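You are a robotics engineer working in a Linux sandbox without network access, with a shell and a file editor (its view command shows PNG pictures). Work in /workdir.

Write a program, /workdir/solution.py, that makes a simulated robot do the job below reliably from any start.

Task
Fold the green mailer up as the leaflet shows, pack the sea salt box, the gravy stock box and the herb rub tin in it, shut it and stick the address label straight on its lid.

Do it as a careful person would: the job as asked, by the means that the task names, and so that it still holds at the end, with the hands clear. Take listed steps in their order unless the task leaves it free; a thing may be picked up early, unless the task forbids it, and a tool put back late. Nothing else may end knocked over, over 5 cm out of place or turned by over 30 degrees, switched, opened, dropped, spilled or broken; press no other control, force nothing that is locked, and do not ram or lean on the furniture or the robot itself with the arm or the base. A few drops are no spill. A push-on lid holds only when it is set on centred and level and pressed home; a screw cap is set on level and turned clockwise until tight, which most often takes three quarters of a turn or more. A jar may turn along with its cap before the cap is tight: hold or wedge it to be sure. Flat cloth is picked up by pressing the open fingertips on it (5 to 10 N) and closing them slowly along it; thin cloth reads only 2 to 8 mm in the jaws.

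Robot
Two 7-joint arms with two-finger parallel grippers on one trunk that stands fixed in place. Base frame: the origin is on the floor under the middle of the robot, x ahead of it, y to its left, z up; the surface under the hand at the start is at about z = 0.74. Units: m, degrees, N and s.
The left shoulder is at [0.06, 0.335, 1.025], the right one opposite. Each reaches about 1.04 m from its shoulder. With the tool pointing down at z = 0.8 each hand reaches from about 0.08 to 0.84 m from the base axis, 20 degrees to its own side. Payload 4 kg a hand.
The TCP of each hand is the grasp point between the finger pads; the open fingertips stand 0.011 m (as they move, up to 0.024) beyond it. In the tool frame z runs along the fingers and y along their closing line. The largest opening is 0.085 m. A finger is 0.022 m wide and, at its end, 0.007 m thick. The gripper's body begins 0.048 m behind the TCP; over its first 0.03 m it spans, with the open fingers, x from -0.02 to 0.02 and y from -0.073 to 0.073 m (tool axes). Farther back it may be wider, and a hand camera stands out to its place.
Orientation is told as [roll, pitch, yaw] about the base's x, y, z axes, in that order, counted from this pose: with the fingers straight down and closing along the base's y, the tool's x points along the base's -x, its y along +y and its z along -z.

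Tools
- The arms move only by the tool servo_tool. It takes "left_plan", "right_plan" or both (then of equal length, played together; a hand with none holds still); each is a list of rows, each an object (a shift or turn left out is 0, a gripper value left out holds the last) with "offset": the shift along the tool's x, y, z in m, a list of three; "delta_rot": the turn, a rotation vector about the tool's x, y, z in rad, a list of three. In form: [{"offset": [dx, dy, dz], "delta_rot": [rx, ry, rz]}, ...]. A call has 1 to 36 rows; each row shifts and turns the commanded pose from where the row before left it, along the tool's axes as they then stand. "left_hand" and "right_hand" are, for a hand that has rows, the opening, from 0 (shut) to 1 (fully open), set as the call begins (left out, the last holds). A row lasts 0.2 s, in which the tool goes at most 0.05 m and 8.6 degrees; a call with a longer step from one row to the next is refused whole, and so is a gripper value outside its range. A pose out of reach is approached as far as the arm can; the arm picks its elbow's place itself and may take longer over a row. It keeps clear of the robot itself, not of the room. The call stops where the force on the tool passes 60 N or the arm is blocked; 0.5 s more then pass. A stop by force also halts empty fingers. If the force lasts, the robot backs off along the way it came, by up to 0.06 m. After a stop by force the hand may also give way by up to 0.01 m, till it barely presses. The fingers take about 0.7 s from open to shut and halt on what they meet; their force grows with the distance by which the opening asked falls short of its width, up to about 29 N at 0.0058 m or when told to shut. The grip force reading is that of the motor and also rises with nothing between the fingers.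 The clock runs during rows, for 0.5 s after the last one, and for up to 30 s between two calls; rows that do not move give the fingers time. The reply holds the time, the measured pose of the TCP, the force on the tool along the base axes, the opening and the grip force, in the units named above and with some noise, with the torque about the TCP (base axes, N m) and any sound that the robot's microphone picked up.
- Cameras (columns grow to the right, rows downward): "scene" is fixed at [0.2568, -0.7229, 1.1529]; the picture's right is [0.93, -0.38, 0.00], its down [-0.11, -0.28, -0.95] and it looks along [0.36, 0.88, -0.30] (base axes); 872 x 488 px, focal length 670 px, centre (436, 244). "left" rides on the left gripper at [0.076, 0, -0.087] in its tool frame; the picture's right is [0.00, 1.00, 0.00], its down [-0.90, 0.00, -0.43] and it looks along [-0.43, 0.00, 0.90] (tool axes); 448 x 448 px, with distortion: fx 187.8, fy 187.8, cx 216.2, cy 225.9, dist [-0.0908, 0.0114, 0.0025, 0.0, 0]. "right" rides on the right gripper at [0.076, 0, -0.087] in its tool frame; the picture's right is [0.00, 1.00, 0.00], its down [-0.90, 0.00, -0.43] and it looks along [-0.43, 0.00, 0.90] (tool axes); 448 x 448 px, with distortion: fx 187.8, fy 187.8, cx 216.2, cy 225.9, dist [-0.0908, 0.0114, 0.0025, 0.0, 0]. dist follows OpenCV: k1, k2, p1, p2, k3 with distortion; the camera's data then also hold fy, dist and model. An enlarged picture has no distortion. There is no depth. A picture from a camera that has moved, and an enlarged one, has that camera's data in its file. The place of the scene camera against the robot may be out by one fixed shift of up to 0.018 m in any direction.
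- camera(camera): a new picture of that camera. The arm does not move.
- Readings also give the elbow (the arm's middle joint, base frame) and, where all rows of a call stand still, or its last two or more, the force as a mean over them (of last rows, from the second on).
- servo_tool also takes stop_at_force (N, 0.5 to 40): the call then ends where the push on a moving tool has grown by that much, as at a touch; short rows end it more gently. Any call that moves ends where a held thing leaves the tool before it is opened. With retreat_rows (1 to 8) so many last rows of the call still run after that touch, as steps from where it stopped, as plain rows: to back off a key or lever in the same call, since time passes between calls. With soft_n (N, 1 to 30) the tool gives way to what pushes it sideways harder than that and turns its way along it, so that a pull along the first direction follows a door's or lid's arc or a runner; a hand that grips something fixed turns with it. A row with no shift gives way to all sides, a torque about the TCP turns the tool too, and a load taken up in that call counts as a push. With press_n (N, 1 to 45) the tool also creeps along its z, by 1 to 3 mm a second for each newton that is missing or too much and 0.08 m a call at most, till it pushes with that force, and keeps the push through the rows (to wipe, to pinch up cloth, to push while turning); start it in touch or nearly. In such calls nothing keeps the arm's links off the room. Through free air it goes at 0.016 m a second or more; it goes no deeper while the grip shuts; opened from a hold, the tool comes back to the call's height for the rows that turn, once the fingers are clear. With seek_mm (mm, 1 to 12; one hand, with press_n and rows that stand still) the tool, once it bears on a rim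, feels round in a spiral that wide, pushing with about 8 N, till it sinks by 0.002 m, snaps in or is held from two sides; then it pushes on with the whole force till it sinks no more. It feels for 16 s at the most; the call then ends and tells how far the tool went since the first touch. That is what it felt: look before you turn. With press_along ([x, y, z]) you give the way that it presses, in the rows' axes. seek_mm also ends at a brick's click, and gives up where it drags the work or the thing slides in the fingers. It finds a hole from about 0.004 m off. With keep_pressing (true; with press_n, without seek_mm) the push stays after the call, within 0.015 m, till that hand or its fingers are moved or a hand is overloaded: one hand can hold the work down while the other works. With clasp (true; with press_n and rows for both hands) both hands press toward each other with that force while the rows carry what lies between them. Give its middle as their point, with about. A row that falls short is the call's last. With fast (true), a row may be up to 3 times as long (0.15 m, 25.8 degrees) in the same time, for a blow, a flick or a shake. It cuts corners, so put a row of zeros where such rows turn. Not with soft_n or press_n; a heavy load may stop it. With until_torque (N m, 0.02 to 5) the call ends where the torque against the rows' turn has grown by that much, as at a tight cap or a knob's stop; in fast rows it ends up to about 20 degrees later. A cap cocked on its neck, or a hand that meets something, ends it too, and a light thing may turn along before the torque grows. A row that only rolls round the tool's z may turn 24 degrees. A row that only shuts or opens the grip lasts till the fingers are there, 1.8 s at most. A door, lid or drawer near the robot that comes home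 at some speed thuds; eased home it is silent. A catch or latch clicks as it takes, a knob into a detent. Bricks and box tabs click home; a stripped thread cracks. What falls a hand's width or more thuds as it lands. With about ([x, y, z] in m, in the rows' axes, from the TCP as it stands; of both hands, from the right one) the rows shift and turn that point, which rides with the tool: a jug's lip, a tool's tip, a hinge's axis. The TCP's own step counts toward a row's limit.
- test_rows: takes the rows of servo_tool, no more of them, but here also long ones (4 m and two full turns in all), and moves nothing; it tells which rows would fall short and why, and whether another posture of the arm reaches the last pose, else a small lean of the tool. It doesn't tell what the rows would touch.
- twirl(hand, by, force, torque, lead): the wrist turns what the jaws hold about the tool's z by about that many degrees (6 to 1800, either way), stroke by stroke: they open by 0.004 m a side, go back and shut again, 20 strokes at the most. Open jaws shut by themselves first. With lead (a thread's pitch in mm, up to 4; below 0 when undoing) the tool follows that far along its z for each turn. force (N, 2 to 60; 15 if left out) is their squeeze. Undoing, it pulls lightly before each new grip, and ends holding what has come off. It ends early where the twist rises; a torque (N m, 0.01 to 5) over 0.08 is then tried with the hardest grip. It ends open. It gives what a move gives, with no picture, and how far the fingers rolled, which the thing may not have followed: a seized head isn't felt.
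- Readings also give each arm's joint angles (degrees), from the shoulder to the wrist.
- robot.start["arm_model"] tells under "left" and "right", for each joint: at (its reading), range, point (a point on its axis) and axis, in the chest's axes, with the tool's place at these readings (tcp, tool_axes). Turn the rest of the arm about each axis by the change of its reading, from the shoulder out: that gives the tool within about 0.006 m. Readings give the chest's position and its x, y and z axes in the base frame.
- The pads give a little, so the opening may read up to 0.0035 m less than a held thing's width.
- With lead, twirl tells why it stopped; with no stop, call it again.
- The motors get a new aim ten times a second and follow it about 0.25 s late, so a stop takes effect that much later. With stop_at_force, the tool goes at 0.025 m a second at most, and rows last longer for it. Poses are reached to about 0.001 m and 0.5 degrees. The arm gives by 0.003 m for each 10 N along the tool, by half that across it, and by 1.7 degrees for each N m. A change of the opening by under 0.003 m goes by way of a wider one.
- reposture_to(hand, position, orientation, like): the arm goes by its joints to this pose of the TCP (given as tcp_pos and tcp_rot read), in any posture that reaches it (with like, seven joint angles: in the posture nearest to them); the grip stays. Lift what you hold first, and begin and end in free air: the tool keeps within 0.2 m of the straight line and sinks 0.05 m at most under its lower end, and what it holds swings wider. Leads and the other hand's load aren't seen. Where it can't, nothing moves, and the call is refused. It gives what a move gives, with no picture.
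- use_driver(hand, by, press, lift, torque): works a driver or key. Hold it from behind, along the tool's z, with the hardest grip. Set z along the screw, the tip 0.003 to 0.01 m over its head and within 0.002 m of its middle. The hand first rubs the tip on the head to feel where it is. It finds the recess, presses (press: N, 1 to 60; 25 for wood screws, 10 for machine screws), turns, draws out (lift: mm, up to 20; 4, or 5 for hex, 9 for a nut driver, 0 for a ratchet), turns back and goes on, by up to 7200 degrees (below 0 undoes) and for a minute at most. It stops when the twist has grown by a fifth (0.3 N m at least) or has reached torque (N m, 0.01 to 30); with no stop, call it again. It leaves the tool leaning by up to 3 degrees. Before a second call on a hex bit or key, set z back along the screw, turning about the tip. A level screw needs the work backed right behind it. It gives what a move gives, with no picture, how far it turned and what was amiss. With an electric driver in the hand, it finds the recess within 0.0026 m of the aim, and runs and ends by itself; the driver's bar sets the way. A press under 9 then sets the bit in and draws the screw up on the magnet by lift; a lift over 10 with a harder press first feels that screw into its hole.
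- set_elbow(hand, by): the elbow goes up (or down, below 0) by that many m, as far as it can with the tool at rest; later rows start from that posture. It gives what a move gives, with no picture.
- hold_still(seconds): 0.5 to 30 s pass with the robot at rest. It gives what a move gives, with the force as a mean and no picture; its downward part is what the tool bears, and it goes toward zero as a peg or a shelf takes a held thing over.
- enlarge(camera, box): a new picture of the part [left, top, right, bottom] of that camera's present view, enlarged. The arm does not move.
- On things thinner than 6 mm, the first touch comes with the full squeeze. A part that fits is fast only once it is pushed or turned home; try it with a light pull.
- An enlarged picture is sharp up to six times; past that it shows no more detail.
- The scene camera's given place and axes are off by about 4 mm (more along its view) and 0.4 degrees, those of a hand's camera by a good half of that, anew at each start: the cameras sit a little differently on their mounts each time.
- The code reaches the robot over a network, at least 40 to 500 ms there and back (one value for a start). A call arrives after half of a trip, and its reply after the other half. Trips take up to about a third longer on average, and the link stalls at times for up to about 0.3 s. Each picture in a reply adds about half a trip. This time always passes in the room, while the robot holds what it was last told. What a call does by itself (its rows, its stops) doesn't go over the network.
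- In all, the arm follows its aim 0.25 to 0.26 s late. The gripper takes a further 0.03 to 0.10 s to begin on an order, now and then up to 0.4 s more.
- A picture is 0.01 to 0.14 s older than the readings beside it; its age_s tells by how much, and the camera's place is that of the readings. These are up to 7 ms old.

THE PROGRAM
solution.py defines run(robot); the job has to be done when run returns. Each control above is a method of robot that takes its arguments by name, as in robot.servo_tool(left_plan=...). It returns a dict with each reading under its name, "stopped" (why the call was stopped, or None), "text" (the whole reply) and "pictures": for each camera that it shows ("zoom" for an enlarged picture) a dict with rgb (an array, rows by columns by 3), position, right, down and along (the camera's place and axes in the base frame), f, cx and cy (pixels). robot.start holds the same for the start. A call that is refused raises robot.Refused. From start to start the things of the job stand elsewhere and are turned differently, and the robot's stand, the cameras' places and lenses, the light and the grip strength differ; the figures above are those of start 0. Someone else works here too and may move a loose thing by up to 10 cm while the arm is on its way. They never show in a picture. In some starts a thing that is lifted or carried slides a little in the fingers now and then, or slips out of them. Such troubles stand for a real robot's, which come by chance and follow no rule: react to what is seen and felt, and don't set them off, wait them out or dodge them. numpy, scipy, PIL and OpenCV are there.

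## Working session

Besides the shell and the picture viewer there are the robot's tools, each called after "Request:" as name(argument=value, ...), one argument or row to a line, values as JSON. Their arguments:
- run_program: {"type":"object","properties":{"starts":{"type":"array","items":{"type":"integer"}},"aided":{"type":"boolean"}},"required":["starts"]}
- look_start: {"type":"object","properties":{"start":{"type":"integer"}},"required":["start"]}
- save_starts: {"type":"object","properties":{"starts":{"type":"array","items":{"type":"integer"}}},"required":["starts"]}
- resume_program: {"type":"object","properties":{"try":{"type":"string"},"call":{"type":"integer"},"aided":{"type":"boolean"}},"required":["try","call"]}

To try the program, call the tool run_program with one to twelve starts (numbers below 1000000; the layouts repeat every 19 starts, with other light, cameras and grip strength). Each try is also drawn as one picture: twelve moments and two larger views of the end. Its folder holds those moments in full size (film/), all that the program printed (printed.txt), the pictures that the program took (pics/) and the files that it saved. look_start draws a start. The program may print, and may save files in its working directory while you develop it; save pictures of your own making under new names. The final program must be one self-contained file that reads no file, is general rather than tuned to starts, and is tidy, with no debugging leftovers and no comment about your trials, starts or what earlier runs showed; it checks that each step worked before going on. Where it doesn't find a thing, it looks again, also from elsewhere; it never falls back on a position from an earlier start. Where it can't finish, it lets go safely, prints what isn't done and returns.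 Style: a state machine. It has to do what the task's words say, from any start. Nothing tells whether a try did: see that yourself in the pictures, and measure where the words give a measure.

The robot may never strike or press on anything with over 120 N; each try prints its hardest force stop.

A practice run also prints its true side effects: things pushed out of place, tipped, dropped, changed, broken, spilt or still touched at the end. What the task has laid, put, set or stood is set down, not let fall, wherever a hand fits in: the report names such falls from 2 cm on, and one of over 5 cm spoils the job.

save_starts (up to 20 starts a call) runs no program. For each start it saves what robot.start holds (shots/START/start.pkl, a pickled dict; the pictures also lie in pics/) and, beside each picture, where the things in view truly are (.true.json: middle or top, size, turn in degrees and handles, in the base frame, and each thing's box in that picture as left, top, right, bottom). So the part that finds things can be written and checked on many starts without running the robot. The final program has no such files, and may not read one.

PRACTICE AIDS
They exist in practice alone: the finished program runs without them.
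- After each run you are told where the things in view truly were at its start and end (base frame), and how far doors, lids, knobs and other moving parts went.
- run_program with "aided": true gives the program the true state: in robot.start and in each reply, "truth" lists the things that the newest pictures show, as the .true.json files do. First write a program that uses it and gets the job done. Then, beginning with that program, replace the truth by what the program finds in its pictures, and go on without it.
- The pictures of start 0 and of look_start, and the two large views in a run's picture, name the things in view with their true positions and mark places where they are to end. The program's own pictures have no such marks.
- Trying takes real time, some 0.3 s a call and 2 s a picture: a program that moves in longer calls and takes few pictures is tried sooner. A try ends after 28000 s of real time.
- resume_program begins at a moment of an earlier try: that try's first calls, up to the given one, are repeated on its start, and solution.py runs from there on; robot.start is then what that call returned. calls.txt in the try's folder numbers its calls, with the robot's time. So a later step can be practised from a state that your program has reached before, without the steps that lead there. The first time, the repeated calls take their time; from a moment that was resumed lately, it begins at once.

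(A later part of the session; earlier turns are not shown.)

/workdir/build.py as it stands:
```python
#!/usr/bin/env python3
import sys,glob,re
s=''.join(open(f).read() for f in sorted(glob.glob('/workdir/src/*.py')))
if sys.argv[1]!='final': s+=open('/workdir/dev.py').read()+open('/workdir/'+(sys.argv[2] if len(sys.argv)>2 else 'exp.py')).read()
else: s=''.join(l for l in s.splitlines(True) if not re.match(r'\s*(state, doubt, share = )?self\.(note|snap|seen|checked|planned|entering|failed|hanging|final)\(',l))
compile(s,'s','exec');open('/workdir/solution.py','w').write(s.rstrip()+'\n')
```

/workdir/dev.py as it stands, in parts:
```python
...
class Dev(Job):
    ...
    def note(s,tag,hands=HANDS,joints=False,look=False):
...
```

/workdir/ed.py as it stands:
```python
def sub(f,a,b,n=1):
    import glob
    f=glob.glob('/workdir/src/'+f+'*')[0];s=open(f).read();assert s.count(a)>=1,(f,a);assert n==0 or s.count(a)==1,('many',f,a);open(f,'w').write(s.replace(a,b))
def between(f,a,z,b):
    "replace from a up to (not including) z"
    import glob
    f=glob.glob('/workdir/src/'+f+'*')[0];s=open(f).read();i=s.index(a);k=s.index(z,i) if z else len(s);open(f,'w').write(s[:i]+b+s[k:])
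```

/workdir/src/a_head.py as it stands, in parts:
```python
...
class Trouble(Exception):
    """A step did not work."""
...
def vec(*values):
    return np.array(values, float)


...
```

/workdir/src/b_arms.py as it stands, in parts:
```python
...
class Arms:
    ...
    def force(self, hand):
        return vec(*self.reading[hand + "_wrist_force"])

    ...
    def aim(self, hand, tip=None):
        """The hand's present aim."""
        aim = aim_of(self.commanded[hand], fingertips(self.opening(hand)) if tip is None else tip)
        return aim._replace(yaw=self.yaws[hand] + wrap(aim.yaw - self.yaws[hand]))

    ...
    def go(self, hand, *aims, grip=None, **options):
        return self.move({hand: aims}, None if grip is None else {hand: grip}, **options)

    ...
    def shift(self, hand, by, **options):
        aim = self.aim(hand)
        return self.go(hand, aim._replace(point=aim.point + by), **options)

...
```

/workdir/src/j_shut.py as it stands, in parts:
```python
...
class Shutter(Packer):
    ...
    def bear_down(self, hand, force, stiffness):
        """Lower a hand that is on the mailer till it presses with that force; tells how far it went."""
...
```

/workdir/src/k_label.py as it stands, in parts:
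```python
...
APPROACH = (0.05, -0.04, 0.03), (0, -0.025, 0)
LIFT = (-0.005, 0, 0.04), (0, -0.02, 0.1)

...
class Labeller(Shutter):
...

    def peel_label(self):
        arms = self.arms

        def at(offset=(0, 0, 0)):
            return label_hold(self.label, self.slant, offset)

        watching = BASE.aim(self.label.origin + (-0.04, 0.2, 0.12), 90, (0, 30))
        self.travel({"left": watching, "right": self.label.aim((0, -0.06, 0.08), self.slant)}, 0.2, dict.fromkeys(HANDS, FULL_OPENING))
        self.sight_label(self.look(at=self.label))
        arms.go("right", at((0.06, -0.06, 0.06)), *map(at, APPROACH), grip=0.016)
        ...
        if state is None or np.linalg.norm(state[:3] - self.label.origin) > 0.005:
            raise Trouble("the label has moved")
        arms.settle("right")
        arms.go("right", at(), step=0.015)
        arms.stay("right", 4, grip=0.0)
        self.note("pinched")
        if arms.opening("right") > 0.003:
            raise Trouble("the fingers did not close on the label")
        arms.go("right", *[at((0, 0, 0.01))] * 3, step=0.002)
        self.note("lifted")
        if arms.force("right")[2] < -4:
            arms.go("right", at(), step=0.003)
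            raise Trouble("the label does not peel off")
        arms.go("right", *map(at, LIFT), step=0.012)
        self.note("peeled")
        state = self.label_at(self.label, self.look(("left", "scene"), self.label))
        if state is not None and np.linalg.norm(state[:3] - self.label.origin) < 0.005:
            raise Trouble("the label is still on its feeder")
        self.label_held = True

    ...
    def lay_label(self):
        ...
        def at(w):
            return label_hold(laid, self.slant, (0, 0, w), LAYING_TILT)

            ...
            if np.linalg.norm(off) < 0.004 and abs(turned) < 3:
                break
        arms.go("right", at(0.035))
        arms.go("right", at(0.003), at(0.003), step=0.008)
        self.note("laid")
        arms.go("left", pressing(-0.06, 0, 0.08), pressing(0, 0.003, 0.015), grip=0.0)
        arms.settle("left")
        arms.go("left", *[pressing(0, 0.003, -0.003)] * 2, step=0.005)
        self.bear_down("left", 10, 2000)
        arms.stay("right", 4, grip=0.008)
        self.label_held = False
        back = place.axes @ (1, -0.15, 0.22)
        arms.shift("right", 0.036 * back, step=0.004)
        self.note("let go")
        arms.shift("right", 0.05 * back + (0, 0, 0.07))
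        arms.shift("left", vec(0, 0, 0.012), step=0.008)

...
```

Request:
run_program(
  starts=[77,58,65,43],
  aided=true,
)

```text
start 77: the program ran to its end; ended at 27 s after 14 calls; force stops 0; side effects: kit label is still touched; picture: runs/071_start77/film.png
truly, at the start (base frame, m): green mailer middle [0.569, 0.026, 0.741], turned -122.0 degrees; sea salt box middle [0.58, 0.273, 0.749], turned 98.0 degrees; green mailer inside top [0.573, 0.024, 0.743], turned -122.0 degrees; gravy stock box middle [0.56, 0.386, 0.748], turned 72.0 degrees; herb rub tin middle [0.879, 0.314, 0.749], turned 19.0 degrees; address label middle [0.599, -0.37, 0.815], turned -56.0 degrees; green mailer right outer wall middle [0.498, -0.089, 0.741], turned to -0.0 degrees (shut 90.0, open 0.0); green mailer right wall top middle [0.477, -0.123, 0.741], turned to 0.0 degrees (shut 90.0, open 0.0); green mailer right front ear middle [0.425, -0.028, 0.741], turned to -0.0 degrees (shut 90.0, open 0.0); green mailer right inner wall middle [0.456, -0.156, 0.741], turned to 0.0 degrees (shut 90.0, open 0.0); green mailer right back ear middle [0.585, -0.127, 0.741], turned to 0.0 degrees (shut 90.0, open 0.0); green mailer left front ear middle [0.553, 0.178, 0.741], turned to -0.0 degrees (shut 90.0, open 0.0); green mailer front wall middle [0.488, 0.076, 0.741], turned to 0.0 degrees (shut 90.0, open 0.0); green mailer left inner wall middle [0.682, 0.207, 0.741], turned to 0.0 degrees (shut 90.0, open 0.0); green mailer back wall middle [0.65, -0.025, 0.741], turned to -0.0 degrees (shut 90.0, open 0.0); green mailer left wall top middle [0.661, 0.174, 0.741], turned to 0.0 degrees (shut 90.0, open 0.0)
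truly, at the end (base frame, m): green mailer middle [0.569, 0.026, 0.741], turned -122.0 degrees; gravy stock box middle [0.56, 0.386, 0.748], turned 72.0 degrees; address label middle [0.599, -0.369, 0.822], turned -55.0 degrees; label feeder middle [0.629, -0.349, 0.777], turned -56.0 degrees; green mailer right back ear middle [0.585, -0.127, 0.741], turned to 0.0 degrees (shut 90.0, open 0.0); green mailer right wall top middle [0.477, -0.123, 0.741], turned to 0.0 degrees (shut 90.0, open 0.0); green mailer right outer wall middle [0.498, -0.089, 0.741], turned to -0.0 degrees (shut 90.0, open 0.0); green mailer right inner wall middle [0.456, -0.156, 0.741], turned to 0.0 degrees (shut 90.0, open 0.0); green mailer right lid wing middle [0.67, -0.171, 0.741], turned to 0.0 degrees (shut 90.0, open 0.0); green mailer back wall middle [0.65, -0.025, 0.741], turned to -0.0 degrees (shut 90.0, open 0.0); green mailer right front ear middle [0.425, -0.028, 0.741], turned to -0.0 degrees (shut 90.0, open 0.0); green mailer lid middle [0.73, -0.074, 0.741], turned to -0.0 degrees (shut 90.0, open 0.0); green mailer tuck flap middle [0.807, -0.122, 0.741], turned to -0.0 degrees (shut 90.0, open 0.0)
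truly, parts that move: green mailer right outer wall turns from 90 (shut) to 0 (open) degrees: -0 at the start, -0 to -0 on the way, -0 at the end; green mailer right wall top turns from 90 (shut) to 0 (open) degrees: 0 at the start, 0 to 0 on the way, 0 at the end; green mailer right front ear turns from 90 (shut) to 0 (open) degrees: -0 at the start, -0 to -0 on the way, -0 at the end; green mailer right inner wall turns from 90 (shut) to 0 (open) degrees: 0 at the start, 0 to 0 on the way, 0 at the end; green mailer right back ear turns from 90 (shut) to 0 (open) degrees: 0 at the start, 0 to 0 on the way, 0 at the end; green mailer left front ear turns from 90 (shut) to 0 (open) degrees: -0 at the start, -0 to -0 on the way, -0 at the end; green mailer front wall turns from 90 (shut) to 0 (open) degrees: 0 at the start, 0 to 0 on the way, 0 at the end; green mailer left inner wall turns from 90 (shut) to 0 (open) degrees: 0 at the start, 0 to 0 on the way, 0 at the end

start 58: the program ran to its end; ended at 39 s after 14 calls; force stops 0; side effects: kit label is still touched; picture: runs/071_start58/film.png
truly, at the start (base frame, m): green mailer middle [0.569, 0.026, 0.741], turned -122.0 degrees; sea salt box middle [0.58, 0.273, 0.749], turned 98.0 degrees; green mailer inside top [0.573, 0.024, 0.743], turned -122.0 degrees; gravy stock box middle [0.56, 0.386, 0.748], turned 72.0 degrees; herb rub tin middle [0.879, 0.314, 0.749], turned 19.0 degrees; address label middle [0.599, -0.37, 0.815], turned -56.0 degrees; green mailer right wall top middle [0.477, -0.123, 0.741], turned to 0.0 degrees (shut 90.0, open 0.0); green mailer right inner wall middle [0.456, -0.156, 0.741], turned to 0.0 degrees (shut 90.0, open 0.0); green mailer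 right back ear middle [0.585, -0.127, 0.741], turned to 0.0 degrees (shut 90.0, open 0.0); green mailer right outer wall middle [0.498, -0.089, 0.741], turned to -0.0 degrees (shut 90.0, open 0.0); green mailer right lid wing middle [0.67, -0.171, 0.741], turned to 0.0 degrees (shut 90.0, open 0.0); green mailer right front ear middle [0.425, -0.028, 0.741], turned to -0.0 degrees (shut 90.0, open 0.0); label feeder middle [0.629, -0.349, 0.777], turned -56.0 degrees; green mailer back wall middle [0.65, -0.025, 0.741], turned to -0.0 degrees (shut 90.0, open 0.0); green mailer left front ear middle [0.553, 0.178, 0.741], turned to -0.0 degrees (shut 90.0, open 0.0); green mailer lid middle [0.73, -0.074, 0.741], turned to -0.0 degrees (shut 90.0, open 0.0)
truly, at the end (base frame, m): green mailer middle [0.569, 0.026, 0.741], turned -122.0 degrees; sea salt box middle [0.58, 0.273, 0.749], turned 98.0 degrees; green mailer inside top [0.573, 0.024, 0.743], turned -122.0 degrees; gravy stock box middle [0.56, 0.386, 0.748], turned 72.0 degrees; herb rub tin middle [0.879, 0.314, 0.749], turned 19.0 degrees; address label middle [0.598, -0.371, 0.821], turned -55.0 degrees; label feeder middle [0.629, -0.349, 0.777], turned -56.0 degrees; green mailer right back ear middle [0.585, -0.127, 0.741], turned to 0.0 degrees (shut 90.0, open 0.0); green mailer right wall top middle [0.477, -0.123, 0.741], turned to 0.0 degrees (shut 90.0, open 0.0); green mailer right outer wall middle [0.498, -0.089, 0.741], turned to -0.0 degrees (shut 90.0, open 0.0); green mailer right inner wall middle [0.456, -0.156, 0.741], turned to 0.0 degrees (shut 90.0, open 0.0); green mailer right lid wing middle [0.67, -0.171, 0.741], turned to 0.0 degrees (shut 90.0, open 0.0); green mailer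 back wall middle [0.65, -0.025, 0.741], turned to -0.0 degrees (shut 90.0, open 0.0); green mailer right front ear middle [0.425, -0.028, 0.741], turned to -0.0 degrees (shut 90.0, open 0.0); green mailer lid middle [0.73, -0.074, 0.741], turned to -0.0 degrees (shut 90.0, open 0.0); green mailer front wall middle [0.488, 0.076, 0.741], turned to 0.0 degrees (shut 90.0, open 0.0)
truly, parts that move: green mailer right wall top turns from 90 (shut) to 0 (open) degrees: 0 at the start, 0 to 0 on the way, 0 at the end; green mailer right inner wall turns from 90 (shut) to 0 (open) degrees: 0 at the start, 0 to 0 on the way, 0 at the end; green mailer right back ear turns from 90 (shut) to 0 (open) degrees: 0 at the start, 0 to 0 on the way, 0 at the end; green mailer right outer wall turns from 90 (shut) to 0 (open) degrees: -0 at the start, -0 to -0 on the way, -0 at the end; green mailer right lid wing turns from 90 (shut) to 0 (open) degrees: 0 at the start, 0 to 0 on the way, 0 at the end; green mailer right front ear turns from 90 (shut) to 0 (open) degrees: -0 at the start, -0 to -0 on the way, -0 at the end; green mailer back wall turns from 90 (shut) to 0 (open) degrees: -0 at the start, -0 to -0 on the way, -0 at the end; green mailer left front ear turns from 90 (shut) to 0 (open) degrees: -0 at the start, -0 to -0 on the way, -0 at the end

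start 65: the program ran to its end; ended at 23 s after 13 calls; force stops 0; side effects: kit label is still touched; picture: runs/071_start65/film.png
truly, at the start (base frame, m): green mailer middle [0.543, 0.122, 0.741], turned -84.0 degrees; sea salt box middle [0.47, 0.452, 0.749], turned -162.0 degrees; green mailer inside top [0.547, 0.122, 0.743], turned -84.0 degrees; gravy stock box middle [0.641, 0.392, 0.748], turned 119.0 degrees; herb rub tin middle [0.747, 0.399, 0.749], turned 120.0 degrees; address label middle [0.745, -0.177, 0.815], turned -54.0 degrees; green mailer left inner wall middle [0.522, 0.335, 0.741], turned to 0.0 degrees (shut 90.0, open 0.0); green mailer right front ear middle [0.461, -0.008, 0.741], turned to -0.0 degrees (shut 90.0, open 0.0); green mailer front wall middle [0.448, 0.113, 0.741], turned to 0.0 degrees (shut 90.0, open 0.0); green mailer left wall top middle [0.526, 0.296, 0.741], turned to 0.0 degrees (shut 90.0, open 0.0); green mailer right outer wall middle [0.556, -0.012, 0.741], turned to -0.0 degrees (shut 90.0, open 0.0); green mailer right wall top middle [0.56, -0.052, 0.741], turned to 0.0 degrees (shut 90.0, open 0.0); green mailer left outer wall middle [0.53, 0.256, 0.741], turned to -0.0 degrees (shut 90.0, open 0.0); green mailer right inner wall middle [0.563, -0.091, 0.741], turned to 0.0 degrees (shut 90.0, open 0.0); green mailer left front ear middle [0.437, 0.234, 0.741], turned to -0.0 degrees (shut 90.0, open 0.0); green mailer left back ear middle [0.625, 0.252, 0.741], turned to 0.0 degrees (shut 90.0, open 0.0)
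truly, at the end (base frame, m): green mailer middle [0.543, 0.122, 0.741], turned -84.0 degrees; sea salt box middle [0.47, 0.452, 0.749], turned -162.0 degrees; green mailer inside top [0.547, 0.122, 0.743], turned -84.0 degrees; gravy stock box middle [0.641, 0.392, 0.748], turned 119.0 degrees; herb rub tin middle [0.747, 0.399, 0.749], turned 120.0 degrees; address label middle [0.746, -0.176, 0.823], turned -53.0 degrees; label feeder middle [0.775, -0.155, 0.777], turned -54.0 degrees; green mailer right lid wing middle [0.742, 0.026, 0.741], turned to 0.0 degrees (shut 90.0, open 0.0); green mailer right back ear middle [0.648, 0.01, 0.741], turned to 0.0 degrees (shut 90.0, open 0.0); green mailer right inner wall middle [0.563, -0.091, 0.741], turned to 0.0 degrees (shut 90.0, open 0.0); green mailer lid middle [0.731, 0.14, 0.741], turned to -0.0 degrees (shut 90.0, open 0.0); green mailer back wall middle [0.638, 0.131, 0.741], turned to -0.0 degrees (shut 90.0, open 0.0); green mailer right outer wall middle [0.556, -0.012, 0.741], turned to -0.0 degrees (shut 90.0, open 0.0); green mailer right wall top middle [0.56, -0.052, 0.741], turned to 0.0 degrees (shut 90.0, open 0.0); green mailer tuck flap middle [0.821, 0.149, 0.741], turned to -0.0 degrees (shut 90.0, open 0.0); green mailer left lid wing middle [0.72, 0.254, 0.741], turned to 0.0 degrees (shut 90.0, open 0.0)
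truly, parts that move: green mailer left inner wall turns from 90 (shut) to 0 (open) degrees: 0 at the start, 0 to 0 on the way, 0 at the end; green mailer right front ear turns from 90 (shut) to 0 (open) degrees: -0 at the start, -0 to -0 on the way, -0 at the end; green mailer front wall turns from 90 (shut) to 0 (open) degrees: 0 at the start, 0 to 0 on the way, 0 at the end; green mailer left wall top turns from 90 (shut) to 0 (open) degrees: 0 at the start, 0 to 0 on the way, 0 at the end; green mailer right outer wall turns from 90 (shut) to 0 (open) degrees: -0 at the start, -0 to -0 on the way, -0 at the end; green mailer right wall top turns from 90 (shut) to 0 (open) degrees: 0 at the start, 0 to 0 on the way, 0 at the end; green mailer left outer wall turns from 90 (shut) to 0 (open) degrees: -0 at the start, -0 to -0 on the way, -0 at the end; green mailer right inner wall turns from 90 (shut) to 0 (open) degrees: 0 at the start, 0 to 0 on the way, 0 at the end

start 43: the program ran to its end; ended at 22 s after 13 calls; force stops 0; side effects: kit label is still touched; picture: runs/071_start43/film.png
truly, at the start (base frame, m): green mailer middle [0.585, 0.111, 0.741], turned 117.0 degrees; sea salt box middle [0.405, 0.52, 0.749], turned 82.0 degrees; green mailer inside top [0.581, 0.11, 0.743], turned 117.0 degrees; gravy stock box middle [0.425, 0.409, 0.748], turned 94.0 degrees; herb rub tin middle [0.538, 0.444, 0.749], turned 37.0 degrees; address label middle [0.494, -0.283, 0.815], turned -63.0 degrees; green mailer right inner wall middle [0.487, 0.302, 0.741], turned to 0.0 degrees (shut 90.0, open 0.0); green mailer tuck flap middle [0.336, -0.016, 0.741], turned to -0.0 degrees (shut 90.0, open 0.0); green mailer lid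 middle [0.416, 0.025, 0.741], turned to -0.0 degrees (shut 90.0, open 0.0); green mailer right wall top middle [0.505, 0.267, 0.741], turned to 0.0 degrees (shut 90.0, open 0.0); green mailer left lid wing middle [0.468, -0.077, 0.741], turned to 0.0 degrees (shut 90.0, open 0.0); green mailer right front ear middle [0.613, 0.262, 0.741], turned to -0.0 degrees (shut 90.0, open 0.0); green mailer right outer wall middle [0.523, 0.232, 0.741], turned to -0.0 degrees (shut 90.0, open 0.0); green mailer right lid wing middle [0.364, 0.127, 0.741], turned to 0.0 degrees (shut 90.0, open 0.0); green mailer back wall middle [0.5, 0.068, 0.741], turned to -0.0 degrees (shut 90.0, open 0.0); green mailer left back ear middle [0.556, -0.04, 0.741], turned to 0.0 degrees (shut 90.0, open 0.0)
truly, at the end (base frame, m): green mailer middle [0.585, 0.111, 0.741], turned 117.0 degrees; sea salt box middle [0.405, 0.52, 0.749], turned 82.0 degrees; green mailer inside top [0.581, 0.11, 0.743], turned 117.0 degrees; gravy stock box middle [0.425, 0.409, 0.748], turned 94.0 degrees; herb rub tin middle [0.538, 0.444, 0.749], turned 37.0 degrees; address label middle [0.494, -0.283, 0.821], turned -62.0 degrees; label feeder middle [0.527, -0.266, 0.777], turned -62.0 degrees; green mailer left lid wing middle [0.468, -0.077, 0.741], turned to 0.0 degrees (shut 90.0, open 0.0); green mailer lid middle [0.416, 0.025, 0.741], turned to -0.0 degrees (shut 90.0, open 0.0); green mailer left back ear middle [0.556, -0.04, 0.741], turned to 0.0 degrees (shut 90.0, open 0.0); green mailer tuck flap middle [0.336, -0.016, 0.741], turned to -0.0 degrees (shut 90.0, open 0.0); green mailer back wall middle [0.5, 0.068, 0.741], turned to -0.0 degrees (shut 90.0, open 0.0); green mailer left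 outer wall middle [0.646, -0.009, 0.741], turned to -0.0 degrees (shut 90.0, open 0.0); green mailer left wall top middle [0.665, -0.044, 0.741], turned to 0.0 degrees (shut 90.0, open 0.0); green mailer right lid wing middle [0.364, 0.127, 0.741], turned to 0.0 degrees (shut 90.0, open 0.0); green mailer left inner wall middle [0.682, -0.079, 0.741], turned to 0.0 degrees (shut 90.0, open 0.0)
truly, parts that move: green mailer right inner wall turns from 90 (shut) to 0 (open) degrees: 0 at the start, 0 to 0 on the way, 0 at the end; green mailer tuck flap turns from 90 (shut) to 0 (open) degrees: -0 at the start, -0 to -0 on the way, -0 at the end; green mailer lid turns from 90 (shut) to 0 (open) degrees: -0 at the start, -0 to -0 on the way, -0 at the end; green mailer right wall top turns from 90 (shut) to 0 (open) degrees: 0 at the start, 0 to 0 on the way, 0 at the end; green mailer left lid wing turns from 90 (shut) to 0 (open) degrees: 0 at the start, 0 to 0 on the way, 0 at the end; green mailer right front ear turns from 90 (shut) to 0 (open) degrees: -0 at the start, -0 to -0 on the way, -0 at the end; green mailer right outer wall turns from 90 (shut) to 0 (open) degrees: -0 at the start, -0 to -0 on the way, -0 at the end; green mailer right lid wing turns from 90 (shut) to 0 (open) degrees: 0 at the start, 0 to 0 on the way, 0 at the end
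```

```bash
cd /workdir; for r in 77 58 65 43; do echo == $r; cat runs/071_start$r/log.txt; done
```

```text
== 77
slant 40
open #9 tip[ 28.8 -36.7   0.6] F[-0.9 -0.2  0.5] M[ 0.04 -0.01  0.02] o15.9 g0.1
pinched #10 tip[ 28.9 -36.8   0.2] F[-1.3 -0.5 -0.3] M[ 0.01  0.   -0.09] o0.3 g25.2
fast #11 tip[ 28.7 -35.6   6.6] F[ -0.5   2.3 -11.8] M[-0.5  -0.31 -0.02] o2.3 g27.0
waited #12 tip[ 28.9 -36.8  10. ] F[-0.8  0.6  0.5] M[-0.01  0.03 -0.01] o0.3 g25.0
end #12 tip[ 28.9 -36.8  10. ] F[-0.8  0.6  0.5] M[-0.01  0.03 -0.01] o0.3 g25.0 [-1,1,6] 8 [0,13]
OK
== 58
slant 40
open #9 tip[ 29.8 -37.1  -0.3] F[-0.5 -0.7  1. ] M[0.04 0.02 0.03] o16.1 g0.0
pinched #10 tip[ 30.2 -36.4   0.1] F[-0.2  1.6  0.2] M[-0.04 -0.06 -0.05] o0.4 g12.8
fast #11 tip[ 30.2 -36.    5.7] F[-0.8  4.3 -6.5] M[-0.24 -0.15 -0.14] o2.4 g14.8
waited #12 tip[ 31.  -37.6   9.2] F[ 0.  -0.9 -0.5] M[ 0.02 -0.03 -0.02] o0.5 g12.4
end #12 tip[ 31.  -37.6   9.2] F[ 0.  -0.9 -0.5] M[ 0.02 -0.03 -0.02] o0.5 g12.4 [0,-1,5] 8 [0,12]
OK
== 65
slant 40
open #9 tip[ 29.  -36.3   1.5] F[ 0.1 -0.8  0.2] M[0.   0.04 0.03] o15.6 g0.0
pinched #10 tip[ 29.  -36.4   1.5] F[ 0.6 -0.5 -0.3] M[-0.01 -0.02  0.  ] o0.4 g17.8
fast #11 tip[ 28.7 -35.   11.8] F[ 0.3 -0.4  0.1] M[0.   0.   0.02] o0.4 g17.7
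end #11 tip[ 28.7 -35.   11.8] F[ 0.3 -0.4  0.1] M[0.   0.   0.02] o0.4 g17.7 [0,1,7] 10 [0,16]
OK
== 43
slant 65
open #9 tip[ 27.6 -36.5  -0.2] F[-0.6 -0.4  0.5] M[-0.01 -0.    0.  ] o16.1 g0.1
pinched #10 tip[ 28.  -36.7   0.1] F[ 0.5  0.3 -0.2] M[-0.01  0.05  0.04] o0.7 g17.8
fast #11 tip[ 28.7 -36.2   9.6] F[-0.4 -0.6  0.4] M[ 0.01  0.02 -0.01] o0.7 g17.1
end #11 tip[ 28.7 -36.2   9.6] F[-0.4 -0.6  0.4] M[ 0.01  0.02 -0.01] o0.7 g17.1 [0,0,5] 8 [0,12]
OK
```

```bash
cd /workdir; grep -n -A14 'def bear_down' src/h_fold.py; grep -h 'let go #' runs/06[5-9]*/log.txt | cut -c1-90 | awk '{print $4,$5,$7,$8}' | tr '\n' ';'
```

```text
l[-92,-32,87] F[0,3,13] r[183,-28,173] F[0,0,0];l[26,6,78] F[-2,-2,14] r[69,-52,89] F[-1,-1,1];l[-92,-31,87] F[-1,2,12] r[184,-28,173] F[0,0,0];l[-93,-31,87] F[-1,2,16] r[183,-27,173] F[0,-1,0];l[27,5,79] F[-1,-2,16] r[82,-41,89] F[-1,0,2];l[-93,-31,87] F[0,3,17] r[181,-25,172] F[-1,0,0];l[28,7,79] F[-1,-1,13] r[83,-50,89] F[-2,0,1];l[-93,-31,88] F[-1,1,15] r[183,-27,173] F[0,0,0];l[27,6,78] F[-3,0,14] r[87,-36,87] F[0,-1,0];l[-92,-31,87] F[0,1,14] r[184,-28,174] F[0,0,1];l[27,6,78] F[-1,-2,17] r[87,-38,87] F[1,0,0];l[-91,-31,87] F[-1,1,15] r[181,-28,173] F[-1,0,1];l[27,6,78] F[-3,0,18] r[92,-40,88] F[-1,-1,0];l[-91,-31,87] F[-2,2,15] r[181,-26,172] F[0,0,-1];l[26,6,78] F[-2,-4,15] r[81,-63,91] F[0,1,-1];l[-92,-31,87] F[-1,-1,15] r[183,-28,174] F[0,1,0];l[27,7,78] F[-2,-1,14] r[91,-40,89] F[1,0,-1];l[-92,-32,87] F[1,2,17] r[183,-28,175] F[0,0,0];l[27,6,78] F[-1,-2,15] r[93,-43,88] F[0,0,1];l[-92,-31,87] F[-1,1,13] r[182,-27,174] F[0,0,1];l[-92,-31,87] F[-1,2,15] r[183,-28,174] F[-1,0,1];l[28,7,78] F[-1,0,15] r[93,-41,89] F[1,-1,0];l[-92,-31,87] F[-1,-1,16] r[182,-29,173] F[1,0,1];l[27,7,78] F[0,-1,12] r[95,-41,88] F[0,1,0];l[-92,-32,87] F[-1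,0,16] r[183,-27,174] F[0,0,0];l[28,7,78] F[0,-2,14] r[97,-41,89] F[1,0,1];l[-90,-31,87] F[-1,1,12] r[182,-28,173] F[0,0,0];l[27,7,78] F[-3,-3,13] r[90,-42,92] F[-1,0,0];l[-92,-32,87] F[-1,1,13] r[183,-27,170] F[0,0,-1];l[28,8,78] F[-3,-4,17] r[92,-43,92] F[0,0,0];l[-92,-31,87] F[-1,1,14] r[179,-28,172] F[0,0,1];l[28,6,78] F[-3,-2,16] r[96,-40,92] F[0,1,0];l[-92,-30,87] F[0,0,14] r[183,-27,176] F[0,0,-1];l[28,6,78] F[-1,-2,15] r[95,-38,88] F[0,-1,1];l[-93,-32,87] F[-1,1,16] r[181,-26,174] F[0,0,0];l[28,7,78] F[0,-1,14] r[94,-40,90] F[0,0,0];l[-92,-32,87] F[-2,2,17] r[184,-28,172] F[-1,0,0];l[26,7,78] F[-3,-3,15] r[92,-41,90] F[0,-1,1];l[-91,-32,87] F[-1,1,13] r[183,-29,174] F[-1,1,0];l[28,6,78] F[-2,-1,18] r[91,-40,89] F[0,0,0];l[-92,-32,87] F[0,1,12] r[181,-26,173] F[0,0,1];l[28,7,78] F[-3,-3,16] r[94,-41,90] F[0,1,0];l[-93,-33,85] F[-2,3,16] r[183,-28,174] F[0,0,0];l[29,7,78] F[0,-1,12] r[89,-40,91] F[1,0,1];l[-91,-30,87] F[-1,1,14] r[183,-29,172] F[0,0,1];l[27,7,78] F[-1,-1,17] r[91,-41,89] F[1,1,0];l[-91,-31,87] F[-1,1,16] r[182,-29,172] F[0,0,0];l[27,6,78] F[-1,1,21] r[93,-40,89] F[0,0,0];l[-92,-31,87] F[-1,2,12] r[183,-28,175] F[0,0,0];l[27,7,78] F[0,0,16] r[93,-40,91] F[0,0,0];l[-92,-32,87] F[-2,1,17] r[185,-31,174] F[0,0,0];l[28,7,78] F[-1,-2,13] r[95,-37,90] F[1,0,-1];l[-92,-32,87] F[-1,0,13] r[181,-28,173] F[0,0,0];l[27,6,78] F[-3,-2,16] r[94,-40,90] F[1,0,1];l[-90,-33,88] F[-2,1,14] r[180,-25,172] F[-2,-1,0];l[28,7,78] F[0,-1,10] r[93,-40,91] F[0,1,0];l[-93,-32,87] F[0,0,13] r[180,-28,173] F[-1,0,0];l[26,7,78] F[-1,0,16] r[94,-41,91] F[0,0,0];l[-92,-31,88] F[-1,2,13] r[183,-27,174] F[0,0,0];l[27,6,78] F[-1,-1,13] r[93,-38,91] F[-1,0,1];l[-93,-32,87] F[-1,2,14] r[182,-27,172] F[1,0,0];l[28,6,78] F[1,-3,17] r[91,-43,90] F[0,0,0];l[-92,-31,86] F[-1,2,14] r[183,-27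,175] F[0,0,0];l[28,6,78] F[-3,-1,15] r[96,-42,89] F[0,0,0];l[-92,-29,87] F[-2,1,17] r[182,-27,174] F[0,-1,0];l[27,8,78] F[-4,-4,16] r[93,-43,90] F[0,0,-1];l[-91,-31,88] F[0,0,14] r[183,-29,173] F[1,0,0];l[27,6,78] F[-1,-2,18] r[91,-39,91] F[0,0,0];l[-90,-31,87] F[-2,1,13] r[181,-28,175] F[1,0,-1];l[27,6,78] F[-1,-2,14] r[89,-39,90] F[0,0,0];l[-91,-31,87] F[0,1,14] r[185,-29,171] F[0,0,1];l[32,6,78] F[3,-2,12] r[89,-45,88] F[-9,2,-2];l[-92,-31,87] F[-1,0,14] r[183,-27,173] F[0,0,0];l[27,7,79] F[-3,-2,10] r[93,-42,90] F[-1,0,0];l[-91,-31,87] F[-2,0,15] r[181,-27,172] F[0,0,0];l[28,7,78] F[-2,-1,13] r[97,-41,90] F[0,-1,-1];l[-93,-30,87] F[-1,2,16] r[181,-28,174] F[0,1,0];l[27,7,79] F[-4,-2,16] r[94,-41,89] F[0,1,1];
```

```bash
cd /workdir; grep -n -A16 'def bear_down' src/*.py | cut -d: -f2- | cut -c1-200; python - <<'E'
from ed import *
sub('k_','''    def peel_label(self):
''','''    def ease_off(self, way, steps):
        """Glue gives way slowly: pull with the right hand in small steps till it has; tells whether it has."""
        arms, start = self.arms, self.arms.aim("right")
        pull, done = 0, 0
        for _ in range(len(steps) + 8):
            if pull < MOST_PULL and done < len(steps):
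                done += 1
            arms.go("right", *[start._replace(point=start.point + way * steps[done - 1])] * (3 if pull < LEAST_PULL else 8))
            pull = -arms.force("right") @ way
            self.note(f"ease {done} {pull:.1f}")
            if done == len(steps) and pull < LEAST_PULL:
                return True
        return False

    def peel_label(self):
''')
sub('k_','''LIFT = (-0.005''','''LEAST_PULL, MOST_PULL = 3, 8
LIFT = (-0.005''')
sub('k_','''        arms.go("right", *[at((0, 0, 0.01))] * 3, step=0.002)
        self.note("lifted")
        if arms.force("right")[2] < -4:
''','''        if not self.ease_off(vec(0, 0, 1), (0.003, 0.005, 0.007, 0.01)):
''')
sub('k_','''        self.bear_down("left", 10, 2000)
''','''        self.bear_down("left", 16, 2000)
''')
sub('k_','''        arms.shift("right", 0.036 * back, step=0.004)
        self.note("let go")
''','''        if not self.ease_off(back, (0.003, 0.006, 0.009, 0.012, 0.016, 0.02, 0.026, 0.036)):
            raise Trouble("the label sticks to the finger")
''')
E
cat > exp.py <<'E'
RESUME=('069_start65',493,'lay the label')
MOST_FAILURES=1
E
./build.py dev
(cd /workdir; python tloc.py --help >/dev/null 2>&1 &) ; head -30 tloc.py; cat tgoods.py
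```

```text
30:    def bear_down(self, hand, force, stiffness):
src/j_shut.py-31-        """Lower a hand that is on the mailer till it presses with that force; tells how far it went."""
src/j_shut.py-32-        total = 0

src/j_shut.py-34-            missing = force - self.arms.force(hand)[2]

src/j_shut.py-36-                return total
src/j_shut.py-37-            aim = self.arms.aim(hand)
src/j_shut.py-38-            drop = min(missing / stiffness, 0.006)
src/j_shut.py-39-            self.arms.go(hand, *[aim._replace(point=aim.point - vec(0, 0, drop))] * 3)
src/j_shut.py-40-            total += drop
src/j_shut.py-41-        raise Trouble("the mailer could not be held down")
src/j_shut.py-42-

src/j_shut.py-44-        """Hold the mailer down by the top of a side wall."""
src/j_shut.py-45-        arms, side = self.arms, SIDE[hand]
src/j_shut.py-46-        up = pose_of(self.box.aim((0, 0, 0), camera, (side * lean, 0)))[1][2]
"""offline replay of locate on dumped cases: tloc.py run-glob"""
exec(open('/workdir/vlib.py').read())
class Off(Job):
    def __init__(s,d):
        s.__dict__.update(pickle.loads(pickle.dumps(d)));s.arms=Arms.__new__(Arms);s.arms.reading=d['reading']
    def checked(s,state,doubt,share,n): s.out=state,share,n;return state,doubt,1
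def masked(j,d,pics):
    V=views_of(d,pics)
    for v,h in product(V,HANDS):
        if v.camera!=h: v.mask(j.arms.balls(h),j.box.origin)
    return V
if __name__=='__main__':
  for run in sorted(glob.glob(f'/workdir/runs/{sys.argv[1]}')):
    run=os.path.basename(run);E=[];t0=time.time()
    for d,pics,T in cases(run):
        if d['tag']=='hanging' or 'green mailer' not in T: continue
        j=Off(d);j.locate(masked(j,d,pics),d['tag']=='held');s,share,n=j.out;t=true_state(d,T)
        e=(s-t);e[3]=wrap(e[3]);E.append([np.linalg.norm(e[:2])*1e3,abs(e[3]),share])
        bad=[f"{SHORT[TRUE[c]]}{s[4+k]:.0f}/{t[4+k]:.0f}" for k,c in enumerate(CREASES) if TRUE[c] in T and abs(e[4+k])>8 and d['fold_spreads'][c]]
        if bad or E[-1][0]>2.5 or E[-1][1]>1 or share<.6: print(run,d['n'],f"e{E[-1][0]:.1f} y{e[3]:.1f} s{share:.2f} n{n}",*bad)
    if E: print(run,len(E),np.mean(E,0).round(2),round(time.time()-t0))
exec(open('/workdir/vlib.py').read())
for run in sorted(glob.glob(f'/workdir/runs/{sys.argv[1]}')):
    run=os.path.basename(run);D=load(run);fs=sorted(glob.glob(f'/workdir/runs/{run}/state_*.pkl'),key=os.path.getmtime)
    st=pickle.load(open(fs[-1],'rb'))
    if not st['table']: continue
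    j=Job.__new__(Job);j.__dict__.update(st);o=[]
    for a,b in zip(D,D[1:]):
        if a[1]=='left' and b[1]=='scene' and b[0]==a[0]+1 and a[3].startswith(('pack','slide')):
            V=[View(x[1],x[2],j.mounts[x[1]]) for x in (a,b)]
            g=min([g for g in GOODS if g.name in a[4]],key=lambda g:np.linalg.norm(vec(*a[4][g.name]['centre'])-a[2]['position']-.17*vec(*a[2]['along'])));t=a[4][g.name]
            f=j.find_good(g,V,j.near(Frame(*t['centre'],0)))
            o.append(g.name[0]+(f"{np.linalg.norm(f.origin[:2]-t['centre'][:2])*1e3:.0f}" if f else '-'))
    print(run,*o)
```

```bash
cd /workdir; nohup sh -c "python tgoods.py '06[789]_*' > /tmp/tgoods.out 2>&1; python tloc.py '069_*' > /tmp/tloc.out 2>&1" >/dev/null 2>&1 &
```

```text
(no output)
```

Request:
resume_program(
  try="runs/069_start65",
  call=493,
  aided=true,
)

```text
start 65: the program ran to its end; ended at 912 s after 31 calls; force stops 0; side effects: kit salt was dropped, not set down; sea salt box was let fall 11 cm into its place; picture: runs/072_start65/film.png
truly, at the start (base frame, m): green mailer middle [0.543, 0.122, 0.741], turned -84.0 degrees; sea salt box middle [0.47, 0.452, 0.749], turned -162.0 degrees; green mailer inside top [0.547, 0.122, 0.743], turned -84.0 degrees; gravy stock box middle [0.641, 0.392, 0.748], turned 119.0 degrees; herb rub tin middle [0.747, 0.399, 0.749], turned 120.0 degrees; address label middle [0.745, -0.177, 0.815], turned -54.0 degrees; green mailer left inner wall middle [0.522, 0.335, 0.741], turned to 0.0 degrees (shut 90.0, open 0.0); green mailer right front ear middle [0.461, -0.008, 0.741], turned to -0.0 degrees (shut 90.0, open 0.0); green mailer front wall middle [0.448, 0.113, 0.741], turned to 0.0 degrees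 (shut 90.0, open 0.0); green mailer left wall top middle [0.526, 0.296, 0.741], turned to 0.0 degrees (shut 90.0, open 0.0); green mailer right outer wall middle [0.556, -0.012, 0.741], turned to -0.0 degrees (shut 90.0, open 0.0); green mailer right wall top middle [0.56, -0.052, 0.741], turned to 0.0 degrees (shut 90.0, open 0.0); green mailer left outer wall middle [0.53, 0.256, 0.741], turned to -0.0 degrees (shut 90.0, open 0.0); green mailer right inner wall middle [0.563, -0.091, 0.741], turned to 0.0 degrees (shut 90.0, open 0.0); green mailer left front ear middle [0.437, 0.234, 0.741], turned to -0.0 degrees (shut 90.0, open 0.0); green mailer left back ear middle [0.625, 0.252, 0.741], turned to 0.0 degrees (shut 90.0, open 0.0)
truly, at the end (base frame, m): green mailer middle [0.536, 0.168, 0.741], turned -53.0 degrees; sea salt box middle [0.507, 0.17, 0.752], turned 38.0 degrees; green mailer inside top [0.54, 0.17, 0.743], turned -53.0 degrees; gravy stock box middle [0.641, 0.392, 0.748], turned 119.0 degrees; herb rub tin middle [0.751, 0.398, 0.749], turned 119.0 degrees; address label middle [0.753, -0.179, 0.815], turned -59.0 degrees; green mailer left wall top middle [0.479, 0.244, 0.815], turned to 82.5 degrees (shut 90.0, open 0.0); green mailer left lid wing middle [0.48, 0.235, 0.828], turned to 88.5 degrees (shut 90.0, open 0.0); label feeder middle [0.775, -0.155, 0.777], turned -54.0 degrees; green mailer right lid wing middle [0.586, 0.095, 0.828], turned to 88.5 degrees (shut 90.0, open 0.0); green mailer right wall top middle [0.594, 0.092, 0.815], turned to 85.3 degrees (shut 90.0, open 0.0); green mailer left outer wall middle [0.477, 0.246, 0.778], turned to 89.7 degrees (shut 90.0, open 0.0); green mailer right front ear middle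 [0.567, 0.072, 0.777], turned to 89.5 degrees (shut 90.0, open 0.0); green mailer left inner wall middle [0.481, 0.241, 0.779], turned to 96.9 degrees (shut 90.0, open 0.0); green mailer right outer wall middle [0.596, 0.089, 0.778], turned to 89.6 degrees (shut 90.0, open 0.0); green mailer right inner wall middle [0.592, 0.095, 0.779], turned to 94.1 degrees (shut 90.0, open 0.0)
truly, parts that move: green mailer left inner wall turns from 90 (shut) to 0 (open) degrees: 0 at the start, 0 to 112.4 on the way, 96.9 at the end; green mailer right front ear turns from 90 (shut) to 0 (open) degrees: -0 at the start, -39.7 to 165.1 on the way, 89.5 at the end; green mailer front wall turns from 90 (shut) to 0 (open) degrees: 0 at the start, -0.1 to 152.4 on the way, 88.2 at the end; green mailer left wall top turns from 90 (shut) to 0 (open) degrees: 0 at the start, -0.5 to 99.9 on the way, 82.5 at the end; green mailer right outer wall turns from 90 (shut) to 0 (open) degrees: -0 at the start, -0 to 90.5 on the way, 89.6 at the end; green mailer right wall top turns from 90 (shut) to 0 (open) degrees: 0 at the start, 0 to 99.3 on the way, 85.3 at the end; green mailer left outer wall turns from 90 (shut) to 0 (open) degrees: -0 at the start, -0.5 to 90.5 on the way, 89.7 at the end; green mailer right inner wall turns from 90 (shut) to 0 (open) degrees: 0 at the start, 0 to 111.4 on the way, 94.1 at the end
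Could not lay the label on the lid: the label is not seen hanging from the hand.
Not done: lay the label on the lid; press the label down.
```

```bash
cd /workdir; cat $(ls -d runs/* | tail -1)/log.txt | cut -c1-200; cat /tmp/tgoods.out; cat /tmp/tloc.out
```

```text
== lay the label on the lid #493 t860 real1302
  loc #498 s0.53 n8 e[-1,-2],-0.5 moved[0,26] L92/50! T85/42!
  hanging 501 [9,5,5] [-2.6 28.2  2.4] s0.34 ('[46,2,17]', 177, 173)
TROUBLE the label is not seen hanging from the hand
   at #502 l[-97,-24,193] F[0,0,-1] o85 [132,-26,111,116,20,45,-148] r[55,-32,118] F[1,-1,2] o0 [6,60,-19,125,-136,67,122] box[-6,28,1] y10 t0 B~91 F=88 L=70 T=48 lbe~90 lfe~90 rbe~90 rfe=90 lo=90 lt=
  loc #524 s0.54 n8 e[0,1],0.6 moved[-6,30] L94/51! T85/48!
067_start19 s3 s2 h1 h1 g2 g2
067_start20 s2 s2 s2 s2 h2 h2 g1 g1
067_start22 s1 s1 g1 g1 s1 s0 h1 h1 g1 g1
067_start25 s1 s1 h1 h1 s1 s1 h1 h1 g1 g1
067_start26 h1 h1
067_start27 s1 s0 s2 s2 s1 s2 h2 h2 g1 g1
067_start29 g2 g1 s2 s2 s2 s2 h2 h2 g2 g2
067_start31 s1 s1 s1 s2 h1 h1 g2 g2
067_start33 g1 g1 s1 s0 h1 h1 g1 g1 g1 g1
067_start34 s1 s1 h2 h2 g2 g2
067_start35 s2 s3 s2 s2 h3 h3 g2 g2
067_start36 s1 s2 g1 g2 s1 s1 h0 h1 g1 g1
068_start21 s2 s2 h1 h1 g1 g1 g1 g1
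068_start23 s1 s1 s2 s1 h1 h1 g1 g2
068_start24 g1 g1
068_start28 s1 s1 s1 s0 h2 h2 g1 g2
068_start30 s2 s2 h2 h2 s1 s2 s2 h2 h2 g1 g1
068_start32 g1 g3 g1 s1 s1 h1 h0 g1 g1
068_start37 g1 g2 s2 s2 h2 h2 g2 g2
068_start39 s0 s0
068_start45 h2 h2 s2 s1 s1 s1 s1 h1 h1 h1 h1 g1 g1
068_start46 s1 s1 s1 s1 h1 h1 g1 g1
068_start58 s2 s2 s1 s1 h2 h2 g1 g0
068_start64 h0 h0 s2 s2 s2 s1 s0 s1 h1 h2 g1 g2 g1 g0 g1 g1
069_start41 s1 s1 g1 g2 s1 s0 h2 h1 g1 g0
069_start43 g1 g1 s0 s2 s2 s2 h1 h2 g1 g2
069_start48 g1 g1 s1 s1 h1 h1 g1 g1
069_start50 s2 s2 s2 s2 h1 h2 g2 g2
069_start52 g0 g0 s0 s0 s1 s0 h1 h1 g1 g1
069_start54 s3 s3 s1 s1 h2 h2 g1 g1
069_start55 s2 s1 g2 g2 s1 s2 h2 h1 h2 h2 h2 h2 h2 h2 h2 h2 h2 h2 h2 h2 h2 h2 h2 h2 h2 h2 h2 h1 h2 h2 h2
069_start62
069_start65 s1 s1 s2 s2 h2 h2 g2 g2
069_start77 s1 s2 s2 s2 h1 h1 g2 g2
069_start84 s0 s1 s1 s2 h1 h1 g1 g1
069_start96 s1 s1 s1 s1 h1 h1 g2 g1
069_start41 83 e1.7 y0.3 s0.78 n1 rw-17/1
069_start41 91 e82.5 y30.4 s0.06 n8 rw-17/1
069_start41 99 e156.7 y8.3 s0.09 n8
069_start41 187 e1.3 y0.1 s0.74 n1 li22/33
069_start41 193 e0.5 y0.3 s0.73 n1 li23/33
069_start41 33 [8.38 1.35 0.71] 10
069_start43 99 e504.8 y33.2 s0.07 n8 F-21/34
069_start43 185 e1.0 y0.3 s0.57 n8
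069_start43 229 e3.9 y1.0 s0.60 n8 ri12/23
069_start43 247 e1.2 y-0.3 s0.56 n8
069_start43 274 e0.6 y0.9 s0.59 n8
069_start43 384 e1.7 y-0.3 s0.58 n1
069_start43 505 e1.1 y-0.1 s0.59 n8
069_start43 36 [14.98  1.26  0.71] 14
069_start48 72 e419.7 y-34.9 s0.08 n8
069_start48 238 e3.2 y-0.1 s0.77 n1
069_start48 252 e2.8 y-0.3 s0.73 n1
069_start48 270 e3.1 y-0.1 s0.75 n1
069_start48 284 e2.9 y-0.3 s0.72 n1
069_start48 302 e2.9 y-0.4 s0.77 n1
069_start48 312 e2.6 y-0.3 s0.74 n1
069_start48 347 e2.5 y-0.1 s0.66 n1
069_start48 34 [13.79  1.28  0.75] 10
069_start50 169 e0.9 y-0.2 s0.74 n1 li14/23
069_start50 219 e1.4 y0.7 s0.66 n1 ro60/48
069_start50 368 e1.0 y0.2 s0.64 n1 T52/61
069_start50 33 [1.35 0.17 0.78] 9
069_start52 34 [0.73 0.37 0.77] 8
069_start54 72 e83.3 y29.8 s0.06 n8
069_start54 80 e407.3 y20.9 s0.08 n8
069_start54 98 e1.5 y-0.6 s0.75 n1 lfe-31/-21
069_start54 239 e2.8 y-0.3 s0.65 n1
069_start54 271 e2.5 y-0.2 s0.62 n1
069_start54 398 e0.9 y0.3 s0.59 n8
069_start54 32 [16.78  1.89  0.68] 9
069_start55 88 e462.0 y-87.6 s0.14 n8
069_start55 96 e395.8 y-7.2 s0.09 n8 F22/35
069_start55 184 e0.6 y-0.3 s0.76 n1 lt60/52 li15/23
069_start55 223 e2.0 y-0.4 s0.69 n1 rt59/51 ri12/23
069_start55 276 e2.8 y-0.1 s0.73 n1
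069_start55 613 e2.5 y0.0 s0.73 n1
069_start55 31 [29.21  3.26  0.7 ] 9
069_start65 101 e1.0 y-0.6 s0.80 n1 lfe-30/-19
069_start65 114 e0.4 y-0.8 s0.74 n1 lfe-29/-19
069_start65 498 e1.5 y-0.2 s0.60 n8
069_start65 48 [0.78 0.29 0.72] 12
069_start77 86 e424.9 y-40.8 s0.15 n8 F-4/34
069_start77 36 [12.54  1.36  0.74] 10
069_start84 86 e435.4 y-31.3 s0.12 n8 F8/34
069_start84 171 e1.9 y0.3 s0.74 n1 lt47/38 li16/36
069_start84 177 e2.1 y0.3 s0.78 n1 li15/36
069_start84 216 e1.2 y-0.2 s0.59 n8 rt60/51
069_start84 267 e2.6 y-0.4 s0.69 n1
069_start84 362 e2.1 y-0.1 s0.58 n1
069_start84 400 e2.7 y0.1 s0.63 n1
069_start84 432 e0.9 y-0.8 s0.56 n8
069_start84 35 [13.89  1.23  0.71] 11
069_start96 59 e298.7 y27.8 s0.10 n8
069_start96 216 e0.3 y0.3 s0.55 n8
069_start96 232 e0.7 y0.4 s0.52 n8
069_start96 284 e1.7 y0.2 s0.60 n8
069_start96 360 e0.4 y0.2 s0.65 n1 T50/59
069_start96 34 [9.64 1.07 0.7 ] 13
```

```bash
cd /workdir; cat vlib.py; diff bak/src_069/d_sight.py src/d_sight.py; grep -n 'loc #\(91\|99\|83\) ' runs/069_start41/log.txt; grep -n 'loc #86 ' runs/069_start77/log.txt
```

```text
import sys,glob,json,pickle,time
exec(''.join(open(f).read() for f in sorted(glob.glob('/workdir/src/*.py'))))
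np.set_printoptions(precision=4,suppress=True,linewidth=200)
def overlay(view,shape,state,scale=2,reach=2.5):
    im=np.clip(view.rgb*210,0,255).astype(np.uint8)[:,:,::-1];im=cv2.resize(im,None,fx=scale,fy=scale,interpolation=cv2.INTER_CUBIC)
    f=lambda p:np.round(((np.clip(p,-3000,3000)+.5)*scale-.5)*16).astype(np.int32)
    for o in view.project(shape.outlines(state)): cv2.polylines(im,[f(o)],True,(255,0,255),1,cv2.LINE_AA,4)
    idx,miss,_,n=shape.edges_in(view,state,reach)
    for p,m in zip(view.project(shape.points(state)[idx]),miss): cv2.circle(im,tuple(map(int,f(p))),28,(0,255,255) if abs(m)<.6 else (0,0,255) if m>0 else (255,0,0),-1,cv2.LINE_AA,4)
    return im
import os
def load(run):
    run='/workdir/runs/'+run;tr={}
    for l in open(run+'/truth.jsonl'):
        n,tag,t=json.loads(l);tr[n]=(tag,{x['name'].replace('green mailer ',''):x for x in t})
    out=[];calls=[int(l.split()[0]) for l in open(run+'/calls.txt') if l.split()[-1] in('camera','enlarge')]
    fs=sorted(glob.glob(run+'/pics/*.png'),key=lambda f:int(os.path.basename(f).split('_')[0]))
    calls=([0]*3+calls)[-len(fs):]
    for f,n in zip(fs,calls):
        c=os.path.basename(f)[:-4].split('_')[1]
        if not os.path.exists(f[:-4]+'.json'): continue
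        p=json.load(open(f[:-4]+'.json'));p['rgb']=cv2.imread(f)[:,:,::-1];out.append((n,c,p,*tr.get(n,('',{}))))
    return out
def show(v): return np.clip(v.rgb*210,0,255).astype(np.uint8)[:,:,::-1]
def grid(ims,cols,f='/workdir/m0.png'):
    h=max(i.shape[0] for i in ims);w=max(i.shape[1] for i in ims);ims=[np.pad(i,((0,h-i.shape[0]),(0,w-i.shape[1]),(0,0))) for i in ims]
    ims+=[ims[0]*0]*(-len(ims)%cols);cv2.imwrite(f,np.vstack([np.hstack(ims[k:k+cols]) for k in range(0,len(ims),cols)]))
import types
_m=sys.modules['devpick']=types.ModuleType('devpick')
for _c in (Frame,Table,Chart): setattr(_m,_c.__name__,_c)
SHORT={'back wall':'B','front wall':'F','lid':'L','tuck flap':'T','left back ear':'lbe','left front ear':'lfe','right back ear':'rbe','right front ear':'rfe','left outer wall':'lo','left wall top':'lt','left inner wall':'li','right outer wall':'ro','right wall top':'rt','right inner wall':'ri','left lid wing':'lw','right lid wing':'rw'}
TRUE={'back':'back wall','front':'front wall','tuck':'tuck flap','lid':'lid'}
for h in HANDS: TRUE.update({h+' wall':h+' outer wall',h+' top':h+' wall top',h+' inner':h+' inner wall',h+' wing':h+' lid wing',h+' front ear':h+' front ear',h+' back ear':h+' back ear'})
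def cases(run):
    """-> [(dump, views, truth)] for each locate"""
    D=load(run);f=open(f'/workdir/runs/{run}/locates.pkl','rb');out=[]
    while 1:
        try: d=pickle.load(f)
        except EOFError: break
        pics=[];
        for x in [x for x in D if x[0]<=d['n'] and x[1]!='zoom'][::-1]:
            if x[0]!=d['n']-len(pics): break
            pics.append(x)
        T={}
        for x in pics[::-1]: T.update(x[4])
        out.append((d,pics[::-1][-3:],T))
    return out
def views_of(d,pics): return [View(c,p,d['mounts'][c]) for n,c,p,_,_ in pics]
def true_state(d,T):
    m=T['green mailer'];return vec(*m['centre'][:2],d['z'],m['yaw'],*[T[TRUE[c]]['now'] if TRUE[c] in T else d['folds'][c] for c in CREASES])
25c25,26
<         light = light[np.ptp(light, axis=1) < 0.25 * light.max(1)]
---
>         balanced = light / np.median(light[light.min(1) >= np.percentile(light.min(1), 95)], 0)
>         light = light[np.ptp(balanced, axis=1) < 0.2 * balanced.max(1)]
22:  loc #83 s0.78 n1 e[-1,2],0.3 moved[2,0] B36/36 L1/0 T1/0 rw-17/1!
24:  loc #91 s0.76 n1 e[0,1],-0.4 moved[1,1] rw-19/1!
26:  loc #99 s0.72 n1 e[0,2],-0.1 moved[2,0] F35/34
22:  loc #86 s0.78 n1 e[0,0],0.3 moved[1,3] F34/34
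```

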